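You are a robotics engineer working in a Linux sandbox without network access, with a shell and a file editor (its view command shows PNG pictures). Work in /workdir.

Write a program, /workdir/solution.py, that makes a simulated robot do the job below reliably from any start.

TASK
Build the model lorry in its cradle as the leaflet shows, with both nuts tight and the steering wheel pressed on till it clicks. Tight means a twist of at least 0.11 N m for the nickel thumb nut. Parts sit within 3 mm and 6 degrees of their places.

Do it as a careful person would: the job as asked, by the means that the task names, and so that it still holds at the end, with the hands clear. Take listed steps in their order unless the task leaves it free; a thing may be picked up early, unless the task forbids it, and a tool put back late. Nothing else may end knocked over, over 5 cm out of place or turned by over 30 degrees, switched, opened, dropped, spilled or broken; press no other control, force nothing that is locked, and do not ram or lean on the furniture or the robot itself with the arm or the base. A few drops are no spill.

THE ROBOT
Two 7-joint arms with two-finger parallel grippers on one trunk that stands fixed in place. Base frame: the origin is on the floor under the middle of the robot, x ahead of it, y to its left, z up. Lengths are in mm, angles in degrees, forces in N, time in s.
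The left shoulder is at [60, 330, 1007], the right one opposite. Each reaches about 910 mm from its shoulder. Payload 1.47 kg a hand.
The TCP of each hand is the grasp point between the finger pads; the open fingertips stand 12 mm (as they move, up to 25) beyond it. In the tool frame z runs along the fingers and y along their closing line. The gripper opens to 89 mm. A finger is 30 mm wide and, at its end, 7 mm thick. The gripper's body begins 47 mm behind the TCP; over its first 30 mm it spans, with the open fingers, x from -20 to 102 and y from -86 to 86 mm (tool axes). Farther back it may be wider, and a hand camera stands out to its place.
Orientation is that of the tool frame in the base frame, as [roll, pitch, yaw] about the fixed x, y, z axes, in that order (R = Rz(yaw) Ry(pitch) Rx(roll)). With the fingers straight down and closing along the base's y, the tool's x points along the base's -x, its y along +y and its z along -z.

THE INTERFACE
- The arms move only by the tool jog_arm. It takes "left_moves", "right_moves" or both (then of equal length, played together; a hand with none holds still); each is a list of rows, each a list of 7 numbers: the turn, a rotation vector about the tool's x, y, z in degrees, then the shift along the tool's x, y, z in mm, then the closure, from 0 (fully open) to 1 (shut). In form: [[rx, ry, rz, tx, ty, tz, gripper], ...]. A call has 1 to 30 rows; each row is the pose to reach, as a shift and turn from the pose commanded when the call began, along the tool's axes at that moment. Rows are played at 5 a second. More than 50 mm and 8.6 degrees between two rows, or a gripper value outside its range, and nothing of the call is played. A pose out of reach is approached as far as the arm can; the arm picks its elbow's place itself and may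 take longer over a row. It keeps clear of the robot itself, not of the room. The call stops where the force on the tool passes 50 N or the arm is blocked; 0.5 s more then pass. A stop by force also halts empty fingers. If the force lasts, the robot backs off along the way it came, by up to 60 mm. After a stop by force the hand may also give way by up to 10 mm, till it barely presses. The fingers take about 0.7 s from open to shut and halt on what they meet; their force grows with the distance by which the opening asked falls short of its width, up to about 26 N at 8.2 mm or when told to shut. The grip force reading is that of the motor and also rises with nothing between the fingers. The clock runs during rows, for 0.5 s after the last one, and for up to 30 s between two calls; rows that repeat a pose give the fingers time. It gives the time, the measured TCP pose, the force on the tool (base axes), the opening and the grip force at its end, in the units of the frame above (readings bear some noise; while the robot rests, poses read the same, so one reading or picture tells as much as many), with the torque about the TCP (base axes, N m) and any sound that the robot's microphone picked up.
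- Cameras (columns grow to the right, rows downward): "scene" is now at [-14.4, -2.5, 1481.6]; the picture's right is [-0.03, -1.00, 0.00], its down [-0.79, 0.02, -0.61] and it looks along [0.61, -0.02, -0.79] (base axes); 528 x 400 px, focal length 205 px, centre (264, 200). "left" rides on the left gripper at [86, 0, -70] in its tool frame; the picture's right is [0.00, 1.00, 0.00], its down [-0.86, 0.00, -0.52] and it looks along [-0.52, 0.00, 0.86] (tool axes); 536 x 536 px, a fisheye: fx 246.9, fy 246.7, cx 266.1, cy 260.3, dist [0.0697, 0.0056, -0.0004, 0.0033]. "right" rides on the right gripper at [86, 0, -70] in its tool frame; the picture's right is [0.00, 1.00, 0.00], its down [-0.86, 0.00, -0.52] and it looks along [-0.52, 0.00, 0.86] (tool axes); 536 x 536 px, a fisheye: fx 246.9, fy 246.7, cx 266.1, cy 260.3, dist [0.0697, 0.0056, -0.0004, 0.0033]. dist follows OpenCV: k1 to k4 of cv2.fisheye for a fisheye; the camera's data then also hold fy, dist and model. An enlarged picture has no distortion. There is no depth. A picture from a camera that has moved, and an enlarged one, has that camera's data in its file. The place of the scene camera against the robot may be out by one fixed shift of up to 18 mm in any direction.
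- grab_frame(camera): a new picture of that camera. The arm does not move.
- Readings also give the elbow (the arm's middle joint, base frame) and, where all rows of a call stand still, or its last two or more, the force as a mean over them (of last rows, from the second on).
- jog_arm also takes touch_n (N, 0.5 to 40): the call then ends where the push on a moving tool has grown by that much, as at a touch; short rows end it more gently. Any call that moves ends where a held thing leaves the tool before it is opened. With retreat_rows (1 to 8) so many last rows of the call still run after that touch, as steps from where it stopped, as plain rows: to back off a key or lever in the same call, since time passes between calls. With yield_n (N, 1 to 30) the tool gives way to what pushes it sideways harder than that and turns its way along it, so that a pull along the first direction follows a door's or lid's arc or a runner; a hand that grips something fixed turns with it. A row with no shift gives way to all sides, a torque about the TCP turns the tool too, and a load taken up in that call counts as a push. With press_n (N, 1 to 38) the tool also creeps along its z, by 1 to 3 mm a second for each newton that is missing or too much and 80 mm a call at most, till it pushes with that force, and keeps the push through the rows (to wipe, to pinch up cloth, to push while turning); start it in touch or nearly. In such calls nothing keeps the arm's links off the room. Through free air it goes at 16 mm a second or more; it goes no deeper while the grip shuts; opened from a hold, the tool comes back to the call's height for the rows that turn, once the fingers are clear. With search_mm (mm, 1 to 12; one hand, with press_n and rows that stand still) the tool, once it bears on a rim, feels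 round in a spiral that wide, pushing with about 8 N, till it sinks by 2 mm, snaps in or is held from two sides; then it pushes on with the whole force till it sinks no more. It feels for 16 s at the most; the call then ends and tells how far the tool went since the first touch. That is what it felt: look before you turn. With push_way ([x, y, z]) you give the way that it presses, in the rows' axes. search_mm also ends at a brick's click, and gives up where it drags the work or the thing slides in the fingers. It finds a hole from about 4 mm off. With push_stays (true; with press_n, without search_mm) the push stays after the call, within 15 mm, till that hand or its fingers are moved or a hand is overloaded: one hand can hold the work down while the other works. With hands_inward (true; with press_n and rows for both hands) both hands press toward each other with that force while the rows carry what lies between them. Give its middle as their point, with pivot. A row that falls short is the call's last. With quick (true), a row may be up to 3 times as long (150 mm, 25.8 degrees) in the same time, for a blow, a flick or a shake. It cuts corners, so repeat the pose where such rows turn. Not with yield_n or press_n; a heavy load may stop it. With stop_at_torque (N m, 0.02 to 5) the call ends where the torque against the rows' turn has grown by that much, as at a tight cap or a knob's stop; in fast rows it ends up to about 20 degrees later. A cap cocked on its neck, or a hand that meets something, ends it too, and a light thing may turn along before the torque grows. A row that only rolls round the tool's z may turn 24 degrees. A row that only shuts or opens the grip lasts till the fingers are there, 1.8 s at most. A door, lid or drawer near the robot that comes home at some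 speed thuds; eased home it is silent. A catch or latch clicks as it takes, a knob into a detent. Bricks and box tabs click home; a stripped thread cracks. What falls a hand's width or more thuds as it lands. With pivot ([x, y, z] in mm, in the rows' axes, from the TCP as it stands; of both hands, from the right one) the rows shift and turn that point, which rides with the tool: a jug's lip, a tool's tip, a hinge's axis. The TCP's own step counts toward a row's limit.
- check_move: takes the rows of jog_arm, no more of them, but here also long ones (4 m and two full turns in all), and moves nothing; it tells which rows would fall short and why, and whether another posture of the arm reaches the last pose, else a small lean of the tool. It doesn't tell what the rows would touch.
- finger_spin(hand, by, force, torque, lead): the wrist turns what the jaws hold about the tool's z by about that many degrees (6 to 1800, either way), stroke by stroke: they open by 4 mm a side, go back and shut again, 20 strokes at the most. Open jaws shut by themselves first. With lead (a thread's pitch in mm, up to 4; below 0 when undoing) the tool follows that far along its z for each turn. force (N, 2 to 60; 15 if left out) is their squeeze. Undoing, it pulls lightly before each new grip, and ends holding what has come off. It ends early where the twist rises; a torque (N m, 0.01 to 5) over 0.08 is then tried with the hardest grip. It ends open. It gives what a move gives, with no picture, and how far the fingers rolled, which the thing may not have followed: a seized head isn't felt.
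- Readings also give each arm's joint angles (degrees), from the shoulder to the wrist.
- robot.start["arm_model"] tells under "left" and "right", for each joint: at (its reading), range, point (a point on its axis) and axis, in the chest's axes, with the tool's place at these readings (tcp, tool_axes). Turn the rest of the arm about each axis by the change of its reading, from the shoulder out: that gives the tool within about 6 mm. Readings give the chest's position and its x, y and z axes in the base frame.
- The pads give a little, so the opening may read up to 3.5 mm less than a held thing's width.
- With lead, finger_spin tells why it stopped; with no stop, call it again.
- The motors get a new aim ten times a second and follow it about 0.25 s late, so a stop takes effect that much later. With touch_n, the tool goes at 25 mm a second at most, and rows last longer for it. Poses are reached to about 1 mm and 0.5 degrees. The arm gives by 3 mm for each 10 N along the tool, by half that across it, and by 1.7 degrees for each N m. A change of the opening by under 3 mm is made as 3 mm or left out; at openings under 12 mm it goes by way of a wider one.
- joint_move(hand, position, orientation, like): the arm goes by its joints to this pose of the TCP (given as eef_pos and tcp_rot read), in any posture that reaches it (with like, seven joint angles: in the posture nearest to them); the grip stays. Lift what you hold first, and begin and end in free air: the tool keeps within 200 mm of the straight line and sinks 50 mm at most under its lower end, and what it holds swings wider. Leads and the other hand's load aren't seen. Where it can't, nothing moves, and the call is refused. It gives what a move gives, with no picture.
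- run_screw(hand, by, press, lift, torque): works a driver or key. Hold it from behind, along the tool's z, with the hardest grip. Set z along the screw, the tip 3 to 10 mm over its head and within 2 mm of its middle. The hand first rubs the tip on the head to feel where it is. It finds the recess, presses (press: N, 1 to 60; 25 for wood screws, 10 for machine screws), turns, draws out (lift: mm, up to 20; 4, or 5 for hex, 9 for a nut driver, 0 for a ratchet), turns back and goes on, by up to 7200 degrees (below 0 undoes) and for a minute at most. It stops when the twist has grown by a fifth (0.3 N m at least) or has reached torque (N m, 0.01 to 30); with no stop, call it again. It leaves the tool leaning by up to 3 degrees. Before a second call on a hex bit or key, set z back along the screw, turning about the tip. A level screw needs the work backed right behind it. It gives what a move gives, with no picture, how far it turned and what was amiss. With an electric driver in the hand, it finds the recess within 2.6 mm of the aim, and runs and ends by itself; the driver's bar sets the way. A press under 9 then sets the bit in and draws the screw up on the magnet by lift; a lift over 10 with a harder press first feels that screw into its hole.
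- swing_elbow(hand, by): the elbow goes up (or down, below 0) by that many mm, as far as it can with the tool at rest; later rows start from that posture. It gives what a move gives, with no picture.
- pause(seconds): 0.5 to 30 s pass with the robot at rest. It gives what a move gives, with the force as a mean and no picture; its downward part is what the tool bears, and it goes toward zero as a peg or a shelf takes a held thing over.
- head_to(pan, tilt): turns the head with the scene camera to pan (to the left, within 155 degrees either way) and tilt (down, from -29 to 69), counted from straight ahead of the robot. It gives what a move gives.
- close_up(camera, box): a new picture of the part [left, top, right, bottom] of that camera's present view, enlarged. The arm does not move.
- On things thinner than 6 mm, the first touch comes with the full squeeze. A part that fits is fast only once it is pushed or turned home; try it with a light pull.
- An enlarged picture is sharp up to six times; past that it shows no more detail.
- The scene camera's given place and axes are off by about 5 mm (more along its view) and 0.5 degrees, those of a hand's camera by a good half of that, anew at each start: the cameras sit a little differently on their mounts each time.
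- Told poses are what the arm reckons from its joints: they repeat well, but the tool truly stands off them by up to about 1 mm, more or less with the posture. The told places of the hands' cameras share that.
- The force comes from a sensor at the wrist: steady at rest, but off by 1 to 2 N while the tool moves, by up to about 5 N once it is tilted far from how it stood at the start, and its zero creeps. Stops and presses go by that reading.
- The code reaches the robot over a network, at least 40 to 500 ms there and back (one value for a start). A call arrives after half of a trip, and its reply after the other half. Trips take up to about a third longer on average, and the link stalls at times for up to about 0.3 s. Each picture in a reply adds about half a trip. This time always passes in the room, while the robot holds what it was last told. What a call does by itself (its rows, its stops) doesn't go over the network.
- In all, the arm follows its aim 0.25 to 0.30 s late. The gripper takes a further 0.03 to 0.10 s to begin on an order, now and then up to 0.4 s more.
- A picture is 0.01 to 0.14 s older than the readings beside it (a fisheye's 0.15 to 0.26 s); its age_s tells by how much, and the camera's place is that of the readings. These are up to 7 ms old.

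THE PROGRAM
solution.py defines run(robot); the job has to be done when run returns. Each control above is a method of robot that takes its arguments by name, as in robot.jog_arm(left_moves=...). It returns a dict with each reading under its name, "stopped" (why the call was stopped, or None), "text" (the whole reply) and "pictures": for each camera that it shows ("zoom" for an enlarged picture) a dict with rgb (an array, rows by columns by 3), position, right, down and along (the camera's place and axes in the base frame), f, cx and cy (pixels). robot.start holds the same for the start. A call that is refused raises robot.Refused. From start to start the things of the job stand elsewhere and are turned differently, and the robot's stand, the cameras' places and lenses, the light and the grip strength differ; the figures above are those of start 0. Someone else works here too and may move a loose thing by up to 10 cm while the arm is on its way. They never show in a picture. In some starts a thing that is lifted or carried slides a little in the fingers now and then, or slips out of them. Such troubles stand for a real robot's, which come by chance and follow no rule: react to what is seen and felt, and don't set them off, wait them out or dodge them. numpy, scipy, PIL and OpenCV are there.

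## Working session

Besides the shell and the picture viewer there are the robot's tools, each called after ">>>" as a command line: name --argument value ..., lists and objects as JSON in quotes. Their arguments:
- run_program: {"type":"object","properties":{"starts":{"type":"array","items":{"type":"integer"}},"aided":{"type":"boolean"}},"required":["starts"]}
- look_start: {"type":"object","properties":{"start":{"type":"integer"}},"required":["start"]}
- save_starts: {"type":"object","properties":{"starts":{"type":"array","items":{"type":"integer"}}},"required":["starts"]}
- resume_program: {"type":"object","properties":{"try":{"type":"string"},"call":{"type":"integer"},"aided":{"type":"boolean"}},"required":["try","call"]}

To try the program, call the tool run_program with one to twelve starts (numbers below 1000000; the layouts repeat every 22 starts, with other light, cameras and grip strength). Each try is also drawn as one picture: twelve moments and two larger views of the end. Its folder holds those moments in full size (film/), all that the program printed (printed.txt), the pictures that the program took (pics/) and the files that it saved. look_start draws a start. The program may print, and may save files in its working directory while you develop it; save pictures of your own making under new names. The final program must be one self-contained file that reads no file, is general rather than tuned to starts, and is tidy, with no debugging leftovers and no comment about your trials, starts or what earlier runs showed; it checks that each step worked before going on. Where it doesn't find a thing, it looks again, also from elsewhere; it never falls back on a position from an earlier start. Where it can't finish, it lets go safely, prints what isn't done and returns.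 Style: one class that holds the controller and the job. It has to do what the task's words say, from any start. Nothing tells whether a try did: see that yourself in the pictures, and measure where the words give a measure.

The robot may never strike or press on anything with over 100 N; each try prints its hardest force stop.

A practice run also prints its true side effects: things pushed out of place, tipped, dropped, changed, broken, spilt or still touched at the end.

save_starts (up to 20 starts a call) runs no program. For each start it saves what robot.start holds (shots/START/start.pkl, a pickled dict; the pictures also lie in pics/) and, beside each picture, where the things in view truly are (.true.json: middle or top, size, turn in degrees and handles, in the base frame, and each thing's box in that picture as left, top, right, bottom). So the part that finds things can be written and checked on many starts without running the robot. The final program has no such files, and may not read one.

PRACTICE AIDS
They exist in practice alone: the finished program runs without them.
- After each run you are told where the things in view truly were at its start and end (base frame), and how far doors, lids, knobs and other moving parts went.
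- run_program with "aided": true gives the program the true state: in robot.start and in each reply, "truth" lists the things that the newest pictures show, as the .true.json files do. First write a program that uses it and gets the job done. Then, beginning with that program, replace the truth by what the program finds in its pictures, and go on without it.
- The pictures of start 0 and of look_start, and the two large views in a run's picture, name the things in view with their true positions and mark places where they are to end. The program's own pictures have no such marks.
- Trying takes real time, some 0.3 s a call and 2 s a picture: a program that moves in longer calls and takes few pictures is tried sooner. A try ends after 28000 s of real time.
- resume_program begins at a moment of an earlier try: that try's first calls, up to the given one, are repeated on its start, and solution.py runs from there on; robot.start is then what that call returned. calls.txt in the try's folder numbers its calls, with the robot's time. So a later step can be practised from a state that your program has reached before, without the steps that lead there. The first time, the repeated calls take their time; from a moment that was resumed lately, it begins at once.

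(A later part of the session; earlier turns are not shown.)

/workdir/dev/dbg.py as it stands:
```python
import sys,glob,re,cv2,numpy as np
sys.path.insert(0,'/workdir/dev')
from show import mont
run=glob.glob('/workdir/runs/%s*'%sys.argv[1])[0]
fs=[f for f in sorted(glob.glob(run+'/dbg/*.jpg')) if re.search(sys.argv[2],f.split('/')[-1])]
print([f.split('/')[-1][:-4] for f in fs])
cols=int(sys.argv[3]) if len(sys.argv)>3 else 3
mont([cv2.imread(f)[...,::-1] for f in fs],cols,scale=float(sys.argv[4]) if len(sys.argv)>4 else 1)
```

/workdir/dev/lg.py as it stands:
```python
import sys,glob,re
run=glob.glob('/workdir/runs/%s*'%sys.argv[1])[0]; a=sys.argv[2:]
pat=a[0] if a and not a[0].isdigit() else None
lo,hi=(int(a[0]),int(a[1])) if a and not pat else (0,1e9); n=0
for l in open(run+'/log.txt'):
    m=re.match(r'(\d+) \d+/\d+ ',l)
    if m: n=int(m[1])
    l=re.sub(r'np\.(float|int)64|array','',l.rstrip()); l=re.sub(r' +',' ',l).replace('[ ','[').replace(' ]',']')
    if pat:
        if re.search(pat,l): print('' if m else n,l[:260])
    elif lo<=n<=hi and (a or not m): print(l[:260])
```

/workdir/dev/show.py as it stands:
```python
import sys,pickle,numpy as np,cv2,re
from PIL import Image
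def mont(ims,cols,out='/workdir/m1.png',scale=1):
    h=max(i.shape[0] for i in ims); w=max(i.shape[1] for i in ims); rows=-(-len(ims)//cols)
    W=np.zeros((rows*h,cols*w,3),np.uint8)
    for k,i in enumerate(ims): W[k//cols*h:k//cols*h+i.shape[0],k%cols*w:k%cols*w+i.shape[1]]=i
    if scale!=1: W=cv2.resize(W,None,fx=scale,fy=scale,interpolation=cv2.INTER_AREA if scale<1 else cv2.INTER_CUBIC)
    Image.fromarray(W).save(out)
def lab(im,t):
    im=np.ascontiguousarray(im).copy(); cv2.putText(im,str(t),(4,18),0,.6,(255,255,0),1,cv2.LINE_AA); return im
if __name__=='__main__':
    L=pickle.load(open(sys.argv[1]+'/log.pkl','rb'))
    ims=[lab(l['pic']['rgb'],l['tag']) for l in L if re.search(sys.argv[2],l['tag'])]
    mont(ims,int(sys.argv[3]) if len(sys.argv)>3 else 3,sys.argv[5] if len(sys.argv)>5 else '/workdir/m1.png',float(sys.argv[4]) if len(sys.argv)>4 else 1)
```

>>> run_program --starts '[7,9,12,5]' --aided true

```text
start 7: the program ran to its end; ended at 825 s after 402 calls; force stops 0; side effects: none; picture: runs/023_start7/film.png
truly, at the start (base frame, mm): wheel set middle [353.0, 255.0, 759.0], turned 128.0 degrees; wheel set middle [306.0, 188.0, 759.0], turned -129.0 degrees; wheel set middle [491.0, 334.0, 759.0], turned -63.0 degrees; lorry chassis middle [518.0, 41.0, 767.0], turned -46.0 degrees; brass radiator middle [495.0, 127.0, 757.0], turned -135.0 degrees; teal bonnet middle [455.0, 189.0, 755.0], turned -41.0 degrees; red seat middle [395.0, 165.0, 753.0], turned -96.0 degrees; cream cab middle [623.0, 307.0, 769.0], turned -172.0 degrees; teal cab roof middle [769.0, 189.0, 747.0], turned -52.0 degrees; load bed middle [698.0, -134.0, 753.0], turned -8.0 degrees; side board middle [789.0, -1.0, 758.0], turned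 -44.0 degrees; side board middle [814.0, 25.0, 758.0], turned -44.0 degrees; end board middle [839.0, 51.0, 758.0], turned -44.0 degrees; end board middle [863.0, 77.0, 758.0], turned -44.0 degrees; steering wheel middle [528.0, 222.0, 744.0], turned -168.0 degrees; nickel thumb nut middle [529.0, -57.0, 745.0], turned 92.0 degrees
truly, at the end (base frame, mm): wheel set middle [646.0, 108.0, 769.0], turned 135.0 degrees; wheel set middle [383.0, 168.0, 768.0], turned -145.0 degrees; wheel set middle [579.0, 173.0, 769.0], turned -45.0 degrees; lorry chassis middle [518.0, 41.0, 767.0], turned -46.0 degrees; brass radiator middle [495.0, 127.0, 757.0], turned -135.0 degrees; teal bonnet middle [455.0, 189.0, 755.0], turned -41.0 degrees; red seat middle [396.0, 165.0, 753.0], turned -96.0 degrees; cream cab middle [623.0, 307.0, 769.0], turned -172.0 degrees; teal cab roof middle [769.0, 189.0, 747.0], turned -52.0 degrees; load bed middle [698.0, -134.0, 753.0], turned -8.0 degrees; side board middle [789.0, -1.0, 758.0], turned -44.0 degrees; side board middle [814.0, 25.0, 758.0], turned -44.0 degrees; end board middle [839.0, 51.0, 758.0], turned -44.0 degrees; end board middle [863.0, 77.0, 758.0], turned -44.0 degrees; steering wheel middle [528.0, 222.0, 744.0], turned -168.0 degrees; nickel thumb nut middle [529.0, -57.0, 745.0], turned 92.0 degrees
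Setback: the left arm was stopped on its way.
Setback: a wheel set was not found.
Setback: a wheel set was not found.
Setback: a wheel set was not found.
Setback: a wheel set was not found.
Setback: a wheel set was not found.
Setback: a wheel set was not found.
Setback: a wheel set was not found.
Setback: a wheel set was not found.
Setback: a wheel set was not found.
Setback: a wheel set was not found.
Setback: a wheel set was not found.
EXC Setback('the wheel set could not be fitted')

start 9: the program ran to its end; ended at 675 s after 436 calls; force stops 0; side effects: none; picture: runs/023_start9/film.png
truly, at the start (base frame, mm): wheel set middle [329.0, -51.0, 759.0], turned -93.0 degrees; wheel set middle [264.0, -189.0, 759.0], turned 4.0 degrees; wheel set middle [529.0, -299.0, 759.0], turned -94.0 degrees; lorry chassis middle [307.0, -411.0, 767.0], turned 45.0 degrees; brass radiator middle [306.0, -251.0, 757.0], turned 96.0 degrees; teal bonnet middle [373.0, -152.0, 755.0], turned -87.0 degrees; red seat middle [508.0, -174.0, 753.0], turned 113.0 degrees; cream cab middle [584.0, -104.0, 769.0], turned 130.0 degrees; teal cab roof middle [517.0, -378.0, 747.0], turned 174.0 degrees; load bed middle [287.0, -608.0, 753.0], turned 53.0 degrees; side board middle [415.0, -573.0, 758.0], turned -90.0 degrees; side board middle [451.0, -573.0, 758.0], turned -90.0 degrees; end board middle [487.0, -573.0, 758.0], turned -90.0 degrees; end board middle [523.0, -573.0, 758.0], turned -90.0 degrees; steering wheel middle [548.0, -482.0, 744.0], turned -124.0 degrees; nickel thumb nut middle [573.0, -676.0, 745.0], turned 71.0 degrees
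truly, at the end (base frame, mm): wheel set middle [432.0, -381.0, 769.0], turned -90.0 degrees; wheel set middle [432.0, -425.0, 769.0], turned -90.0 degrees; wheel set middle [432.0, -287.0, 769.0], turned -90.0 degrees; lorry chassis middle [432.0, -355.0, 789.0], turned -90.0 degrees; brass radiator middle [306.0, -251.0, 757.0], turned 96.0 degrees; teal bonnet middle [373.0, -152.0, 755.0], turned -87.0 degrees; red seat middle [508.0, -174.0, 753.0], turned 113.0 degrees; cream cab middle [584.0, -104.0, 769.0], turned 130.0 degrees; teal cab roof middle [517.0, -378.0, 747.0], turned 174.0 degrees; load bed middle [432.0, -403.0, 798.0], turned -90.0 degrees; side board middle [415.0, -573.0, 758.0], turned -90.0 degrees; side board middle [451.0, -573.0, 758.0], turned -90.0 degrees; end board middle [487.0, -573.0, 758.0], turned -90.0 degrees; end board middle [523.0, -573.0, 758.0], turned -90.0 degrees; steering wheel middle [548.0, -482.0, 744.0], turned -124.0 degrees; nickel thumb nut middle [433.0, -422.0, 805.0], turned 50.0 degrees
Setback: the nut is not seen on its seat.
Setback: the nut does not sit right.
Setback: the nut is not where it was.
Setback: a nut was not found.
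Setback: a nut was not found.
Setback: a nut was not found.
Setback: a nut was not found.
Setback: a nut was not found.
Setback: a nut was not found.
Setback: a nut was not found.
Setback: a nut was not found.
EXC Setback('the nut could not be fitted')

start 12: the program ran to its end; ended at 542 s after 301 calls; force stops 0; side effects: none; picture: runs/023_start12/film.png
truly, at the start (base frame, mm): wheel set middle [360.0, 33.0, 759.0], turned -158.0 degrees; wheel set middle [495.0, 72.0, 759.0], turned -42.0 degrees; wheel set middle [433.0, 89.0, 759.0], turned -130.0 degrees; lorry chassis middle [486.0, -80.0, 767.0], turned -45.0 degrees; brass radiator middle [584.0, -79.0, 757.0], turned -67.0 degrees; teal bonnet middle [726.0, 56.0, 755.0], turned 63.0 degrees; red seat middle [606.0, 179.0, 753.0], turned 33.0 degrees; cream cab middle [578.0, 333.0, 769.0], turned 102.0 degrees; teal cab roof middle [542.0, 218.0, 747.0], turned -131.0 degrees; load bed middle [734.0, -256.0, 753.0], turned -71.0 degrees; side board middle [782.0, -149.0, 758.0], turned -47.0 degrees; side board middle [808.0, -124.0, 758.0], turned -47.0 degrees; end board middle [835.0, -99.0, 758.0], turned -47.0 degrees; end board middle [861.0, -75.0, 758.0], turned -47.0 degrees; steering wheel middle [676.0, 140.0, 744.0], turned -20.0 degrees; nickel thumb nut middle [641.0, -133.0, 745.0], turned 142.0 degrees
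truly, at the end (base frame, mm): wheel set middle [647.0, -35.0, 769.0], turned -45.0 degrees; wheel set middle [676.0, -65.0, 769.0], turned -45.0 degrees; wheel set middle [580.0, 31.0, 769.0], turned -45.0 degrees; lorry chassis middle [628.0, -16.0, 789.0], turned -45.0 degrees; brass radiator middle [584.0, -79.0, 757.0], turned -67.0 degrees; teal bonnet middle [726.0, 56.0, 755.0], turned 63.0 degrees; red seat middle [606.0, 179.0, 753.0], turned 33.0 degrees; cream cab middle [578.0, 333.0, 769.0], turned 102.0 degrees; teal cab roof middle [542.0, 218.0, 747.0], turned -131.0 degrees; load bed middle [661.0, -50.0, 798.0], turned -45.0 degrees; side board middle [782.0, -149.0, 758.0], turned -47.0 degrees; side board middle [808.0, -124.0, 758.0], turned -47.0 degrees; end board middle [835.0, -99.0, 758.0], turned -47.0 degrees; end board middle [861.0, -75.0, 758.0], turned -47.0 degrees; steering wheel middle [676.0, 140.0, 744.0], turned -20.0 degrees; nickel thumb nut middle [633.0, -27.0, 805.0], turned 101.0 degrees
Setback: the nut is not seen on its seat.
Setback: the fingers met something beside a nut.
Setback: the fingers met something beside a nut.
Setback: the fingers met something beside a nut.
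Setback: the fingers met something beside a nut.
Setback: the fingers met something beside a nut.
Setback: the fingers met something beside a nut.
Setback: the fingers met something beside a nut.
Setback: the fingers met something beside a nut.
Setback: the fingers met something beside a nut.
EXC Setback('the nut could not be fitted')

start 5: the program ran to its end; ended at 703 s after 423 calls; force stops 0; side effects: none; picture: runs/023_start5/film.png
truly, at the start (base frame, mm): wheel set middle [411.0, -91.0, 759.0], turned -84.0 degrees; wheel set middle [281.0, -92.0, 759.0], turned -97.0 degrees; wheel set middle [315.0, -186.0, 759.0], turned -67.0 degrees; lorry chassis middle [298.0, -337.0, 767.0], turned -90.0 degrees; brass radiator middle [237.0, -159.0, 757.0], turned 176.0 degrees; teal bonnet middle [558.0, -267.0, 755.0], turned -37.0 degrees; red seat middle [231.0, -348.0, 753.0], turned 135.0 degrees; cream cab middle [578.0, -78.0, 769.0], turned -141.0 degrees; teal cab roof middle [523.0, -192.0, 747.0], turned -92.0 degrees; load bed middle [324.0, -582.0, 753.0], turned -118.0 degrees; side board middle [427.0, -591.0, 758.0], turned -72.0 degrees; side board middle [461.0, -580.0, 758.0], turned -72.0 degrees; end board middle [495.0, -568.0, 758.0], turned -72.0 degrees; end board middle [529.0, -557.0, 758.0], turned -72.0 degrees; steering wheel middle [365.0, -33.0, 744.0], turned -117.0 degrees; nickel thumb nut middle [384.0, -717.0, 745.0], turned 180.0 degrees
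truly, at the end (base frame, mm): wheel set middle [432.0, -380.0, 769.0], turned -90.0 degrees; wheel set middle [432.0, -286.0, 769.0], turned -90.0 degrees; wheel set middle [433.0, -424.0, 769.0], turned -90.0 degrees; lorry chassis middle [432.0, -354.0, 789.0], turned -90.0 degrees; brass radiator middle [237.0, -159.0, 757.0], turned 176.0 degrees; teal bonnet middle [558.0, -267.0, 755.0], turned -37.0 degrees; red seat middle [231.0, -348.0, 753.0], turned 135.0 degrees; cream cab middle [578.0, -78.0, 769.0], turned -141.0 degrees; teal cab roof middle [523.0, -192.0, 747.0], turned -92.0 degrees; load bed middle [432.0, -403.0, 798.0], turned -90.0 degrees; side board middle [427.0, -591.0, 758.0], turned -72.0 degrees; side board middle [461.0, -580.0, 758.0], turned -72.0 degrees; end board middle [495.0, -568.0, 758.0], turned -72.0 degrees; end board middle [529.0, -557.0, 758.0], turned -72.0 degrees; steering wheel middle [365.0, -33.0, 744.0], turned -117.0 degrees; nickel thumb nut middle [448.0, -428.0, 805.0], turned -73.0 degrees
Setback: the nut is not seen on its seat.
Setback: the nut is not seen on its seat.
Setback: a nut was not found.
Setback: a nut was not found.
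Setback: a nut was not found.
Setback: a nut was not found.
Setback: a nut was not found.
Setback: a nut was not found.
Setback: a nut was not found.
Setback: a nut was not found.
Setback: a nut was not found.
EXC Setback('the nut could not be fitted')
```

```bash
cd /workdir && python3 dev/lg.py 023_start5 | awk '/refit nut/{f=1} f' | grep -v "^plan" | head -30 | cut -c1-150; python3 dev/dbg.py 023_start5 '(placed|hand)_nut' 4 0.55
```

```text
 refit nut [0.7] [0.06 -0.93 -0.9] 0.0
grasp [0.21 0.69 -0.53] [0.2 -0.2 -0.08] 20.0
 truth in hand [-87.56 315.9 99.4] tilt 0
 truth in hand [-87.07 316.3 99.36] tilt 0
 hand nut [0.6 0.68] [-3.49 0.17 2.78] [0. -1.67 -0.]
 lorry 0.65 [-0.54 0.34 0.32] [0.01 -0. -0.08]
error [46.82 13.03] [0.39 -2.04 0.07]
 truth in hand [-139.22 316.97 89.49] tilt 0
 truth in hand [-139.35 316.56 89.41] tilt 0
 hand nut [0.64 0.66] [0.04 0.04 -0.04] [0. 0.02 -0.]
 lorry 0.59 [0. -0.03 -0.01] [0.02 -0.01 0.]
error [-0.35 0.18] [-0.18 0.02 0.1]
hover [0.25 -0.2] [-0.23 0.09 0.14]
down 0.5 [-0.65 0.7 6.08]
 lorry 0.6 [0.13 -0.12 0.38] [0.01 -0.01 0.05]
 placed nut [0.3 0.13 0.32 0.14] [1.77 -0.39 -0.51] [-0.1 0.2 -0.03] 1.83 -0.47
SETBACK the nut is not seen on its seat
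 refit nut [0.56] [-0.96 -0.05 -0.89] -0.0
grasp [-0.41 -0.04 0.55] [-0.2 0.1 -0.2] 19.6
 truth in hand [0.11 0.21 23.63] tilt 0
 truth in hand [0.46 -0.01 23.76] tilt 0
 hand nut [0.58 0.66] [-2.04 0.1 2.26] [0. -0.21 0.]
 lorry 0.66 [-0.09 0.36 -0.46] [0. 0. 0.07]
error [45.89 13.3] [-0.26 -0.05 -0.2]
 truth in hand [0.91 -0.56 23.36] tilt 0
 truth in hand [0.43 0.18 23.06] tilt 0
 hand nut [0.63 0.64] [-0.02 0.05 0.01] [-0. -0. -0.]
 lorry 0.58 [-0.01 -0.17 -0.09] [-0.01 0.01 -0.04]
error [-0.21 -0.15] [0.09 -0.31 -0.2]
hover [-0.2 0.06] [0.06 -0.2 -0.18]
['169_hand_nut', '173_hand_nut', '180_placed_nut', '213_hand_nut', '217_hand_nut', '224_placed_nut']
```

View /workdir/m1.png

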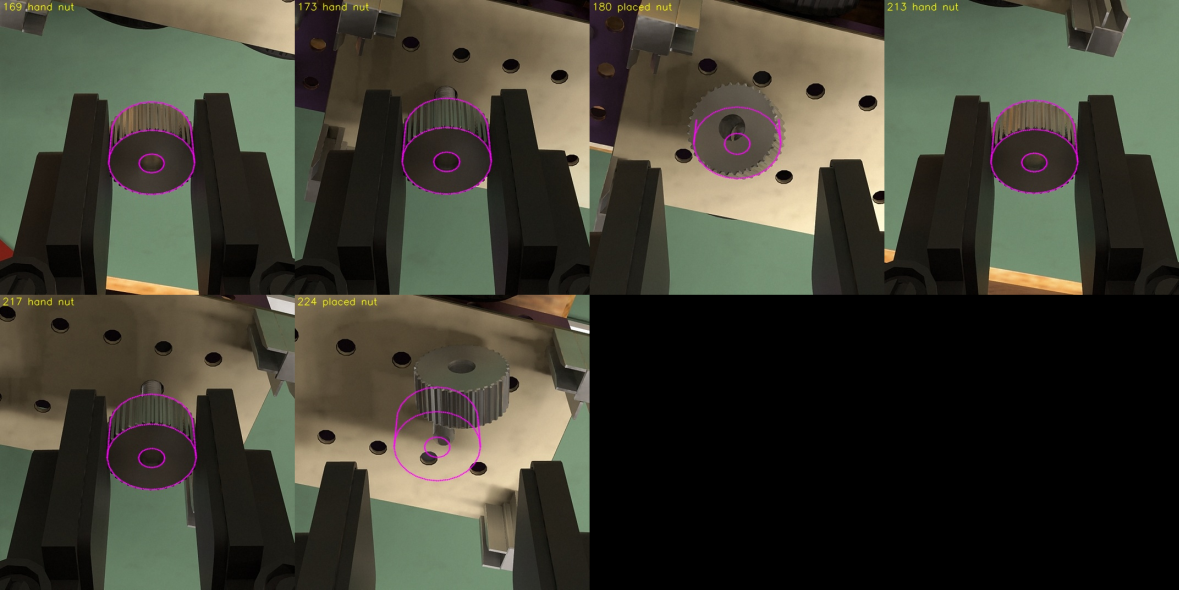

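```bash
cd /workdir && grep -n "left the tool" runs/023_start7/log.txt | cut -c1-400; n=$(grep "left the tool" runs/023_start7/log.txt | cut -d' ' -f1); python3 dev/lg.py 023_start7 $((n-3)) $((n+1)) | cut -c1-170; for s in 7 9 12 5; do python3 dev/lg.py 023_start$s 'truth in|hand [a-m,o-z]|placed [a-m,o-z]|side|down' | cut -c1-120 | head -36 | grep -v truth | awk '{printf "%s | ", $0} /placed/{print ""}'; echo; done | cut -c1-420
```

```text
152:115 179/268 jog_a l 17  [462.4, 156.1, 842.0] [180.0, 0.1, -76.3] w 0.0 F [0.3, 0.1, 0.3] [65, 7, -42, 133, 7, 42, -58] stopped in row 7 (left hand): the held thing left the tool; the comman 
112 176/263 jog_a l 4 {'touch_n': 3} [306.2, 187.6, 775.7] [180.0, -0.2, -38.9] w 18.8 F [0.1, -0.5, 0.0] [60, -12, -34, 166, -16, 24, 2]
113 177/265 jog_a l 2 [306.2, 187.5, 775.8] [180.0, -0.2, -38.9] w 4.0 F [0.2, -0.6, 0.0] [60, -12, -34, 166, -16, 24, 2]
grasp [-0.28 -0.25 -0.67] [0. -0.2 -0.22] 4.0
114 178/266 jog_a l 3 [305.9, 187.7, 820.8] [180.0, -0.2, -38.9] w 3.5 F [-0.4, -0.6, -0.6] [57, -24, -30, 165, -19, 38, 5]
115 179/268 jog_a l 17 [462.4, 156.1, 842.0] [180.0, 0.1, -76.3] w 0.0 F [0.3, 0.1, 0.3] [65, 7, -42, 133, 7, 42, -58] stopped in row 7 (left hand): the held thing left t
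SETBACK the left arm was stopped on its way
116 180/270 jog_a l 2 [462.8, 156.0, 881.8] [180.0, 0.0, -76.3] w 0.0 F [-0.1, -0.2, -0.1] [66, 1, -42, 131, 1, 48, -54]
77  hand wheel set [0.56 0.56] [-0.28 -0.11 0.06] [-0. -0.06 -0.] | 80  hand wheel set [0.47 0.47] [0.03 0.01 0.05] [0. -0.01 -0.] | 83 down 0.0 [-0.24 0.28 0.32] | 85  placed wheel set [0.59 0.59 0.43 0.34] [-0.03 -0.42 -0.37] [-0.33 -0. 0.03] 0.31 -0.16 | 
95  hand wheel set [0.48 0.53] [-0.79 -0.16 1.17] [-0. -0.03 0.] | 98  hand wheel set [0.5 0.51] [0.09 0.07 -0.01] [0. 0.08 -0.] | 103 down -0.8 [0.32 -0.46 -0.45] | 105  placed wheel set [0.58 0.57 0.41 0.34] [0.55 -0.78 -0.26] [-0.35 0.2 0.01] 0.91 0.02 | 

74  hand wheel set [0.64 0.64] [-0.12 0.18 0.05] [0. 0.06 0.] | 77  hand wheel set [0.61 0.61] [0. 0.04 0.03] [0. 0.01 -0.] | 84 down -0.2 [0.32 0.28 0.09] | 86  placed wheel set [0.72 0.72 0.53 0.41] [0.99 -0.56 -0.03] [-0.33 0.31 0.24] 1.18 0.27 | 
96  hand wheel set [0.63 0.63] [-0.26 0.19 0.01] [0. -0.01 0.] | 99  hand wheel set [0.58 0.58] [-0.02 0.01 0.08] [0. -0.01 -0.] | 102 down 0.5 [0.07 0.2 0.85] | 104  placed wheel set [0.71 0.72 0.54 0.44] [0.32 -0.46 -0.02] [-0.29 0.09 0.06] 0.51 0.2 | 
114  hand wheel set [0.59 0.59] [-0.23 0.14 -0.1] [0. 0.12 0.] | 117  hand wheel set [0.59 0.59] [0.09 0.03 0.04] [0. 0.1 -0.] | 121 down -0.1 [-0.18 -0.56 0.24] | 123  placed wheel set [0.69 0.7 0.5 0.42] [-1.19 -0.15 -0.05] [-0.34 -0.43 0.26] 1.33 0.3 | 
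133  hand chassis [0.71 0.71] [0.02 -0.15 0.] [-0. 0.06 -0.12] | 136  hand chassis [0.73 0.72] [0.09 0.21 -0.02] [0. 0.18 -0.11] | 143 down 0.1 [0.17 0.25 0.43] | 145  placed chassis [0.81 0.81 0.81 0.81] [0.09 -0.06 -0.4] [0.09 0.26 -0.03] 0.27 0.09 | 
156  hand load bed [0.59 0.59] [0.04 0.25 -0.26] [0. -0.23 -0.] | 159  hand load bed [0.63 0.63] [0.16 -0.02 -0.01] [0. 0.13 -0.01] | 167 down 0.4 [0.32 -0.4 0.67] | 169  placed load bed [0.73 0.73 0.73 0.73] [-0.1 -0.06 -0.04] [0.27 -0.1 -0.13] 0.19 0.2 | 
187 down -0.5 [0.01 0.27 5.14] | 
79  hand wheel set [0.48 0.52] [-0.38 -0.18 0.16] [-0. -0.08 0.] | 82  hand wheel set [0.49 0.49] [0. 0.1 0.11] [0. 0.02 -0.] | 85 down -0.3 [0.02 -0.37 0.02] | 87  placed wheel set [0.58 0.59 0.42 0.35] [-0.71 -0.14 -0.18] [-0.19 -0.22 0.17] 0.79 0.01 | 
99  hand wheel set [0.6 0.61] [-0.33 0.19 0.05] [0. 0. 0.] | 102  hand wheel set [0.54 0.54] [-0.01 -0.01 0.13] [0. 0.04 0.] | 107 down 0.3 [0.4 0.15 0.55] | 109  placed wheel set [0.65 0.64 0.5 0.42] [-0.82 -0.6 -0.38] [-0.19 -0.26 0.27] 1.05 -0.18 | 
119  hand wheel set [0.65 0.65] [-0.2 0.14 0.02] [0. 0.01 0.] | 122  hand wheel set [0.6 0.62] [0.04 -0. 0.09] [0. 0.13 -0.] | 125 down 0.1 [-0.06 -0.21 0.37] | 127  placed wheel set [0.67 0.67 0.5 0.43] [-0.27 -0.56 -0.19] [-0.36 -0.14 0.49] 0.54 0.08 | 
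137  hand chassis [0.78 0.78] [0. 0.27 0.27] [0. -0.02 0.] | 140  hand chassis [0.77 0.76] [-0.09 0.01 -0.11] [-0. -0.1 0.] | 143 down -0.4 [0.7 0.18 -0.13] | 145  placed chassis [0.79 0.79 0.78 0.68] [-0.4 -0.19 -0.24] [0.11 -0.1 0.] 0.52 -0.03 | 
155  hand load bed [0.56 0.56] [-0.12 0.28 0.08] [0.01 0.06 -0.01] | 158  hand load bed [0.58 0.59] [-0.04 -0.01 0.12] [0.01 -0.01 -0.02] | 161 down -0.2 [-0.29 0.07 0.15] | 163  placed load bed [0.69 0.69 0.69 0.69] [0.47 -0.05 0.21] [0.18 -0.09 0.07] 0.45 0.38 | 
182 down 0.1 [0.22 0.19 5.68] | 
74  hand wheel set [0.64 0.65] [0.3 0.1 -0.04] [0. 0.04 0.] | 77  hand wheel set [0.61 0.62] [-0.01 0.01 -0.05] [0. 0.02 0.] | 80 down -0.2 [-0.55 0.17 0.1] | 82  placed wheel set [0.74 0.73 0.57 0.4] [0.57 0.37 -0.16] [-0.22 0.19 0.2] 0.77 0.04 | 
92  hand wheel set [0.71 0.72] [0.22 0.09 -0.09] [0. 0.16 -0.] | 95  hand wheel set [0.64 0.65] [0.04 0.08 0.01] [0. 0.09 -0.] | 98 down 0.4 [-0.27 0.62 0.74] | 100  placed wheel set [0.71 0.7 0.51 0.38] [1.14 0.04 -0.09] [-0.31 0.38 0.13] 1.27 0.22 | 
110  hand wheel set [0.66 0.67] [0.04 0.14 0.1] [0. -0.05 0.] | 113  hand wheel set [0.58 0.58] [-0.03 -0.04 0.03] [-0. 0.03 -0.] | 119 down 0.5 [0.54 0.02 0.78] | 121  placed wheel set [0.71 0.72 0.51 0.43] [-0.82 -0.93 0.01] [-0.37 -0.29 0.38] 1.22 0.34 | 
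131  hand chassis [0.77 0.78] [-0.21 0.11 -0.09] [0. 0.29 0.03] | 134  hand chassis [0.81 0.81] [0.04 -0.03 -0.12] [0.01 0.07 0.03] | 137 down -0.3 [0.03 0.01 0.] | 139  placed chassis [0.85 0.85 0.84 0.47] [0.14 -0.29 -0.49] [0.27 -0.05 0.03] 0.44 -0.29 | 
149  hand load bed [0.61 0.61] [0.26 0.05 -0.05] [0. -0.17 0.02] | 152  hand load bed [0.63 0.63] [0.08 0.01 -0.01] [0. 0.02 0.01] | 155 down 0.2 [0.2 -0.31 0.46] | 157  placed load bed [0.73 0.73 0.73 0.69] [-0.34 -0.01 -0.02] [0.16 -0.04 0.12] 0.36 0.1 | 
176 down 0.5 [-0.65 0.7 6.08] | 
```

```bash
cd /workdir; ls; wc -l src/*.py dev/*.py
```

```text
dev
m1.png
m2.png
pics
runs
shots
solution.py
src
src_v1
start0
   317 src/1_geo.py
   164 src/2_parts.py
   155 src/3_see.py
   164 src/4_plan.py
   168 src/5_class.py
   152 src/6_survey.py
   408 src/7_job.py
    49 dev/cal0.py
    30 dev/col0.py
     8 dev/dbg.py
    14 dev/det0.py
    47 dev/dims.py
    33 dev/dims2.py
     6 dev/ed.py
    36 dev/find0.py
   294 dev/geo.py
    69 dev/harness.py
    11 dev/lg.py
    48 dev/lib0.py
    42 dev/lib1.py
    50 dev/mdl.py
    24 dev/meas.py
    20 dev/obs0.py
    23 dev/ortho0.py
    18 dev/plan0.py
    14 dev/show.py
    18 dev/stat0.py
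  2382 total
```

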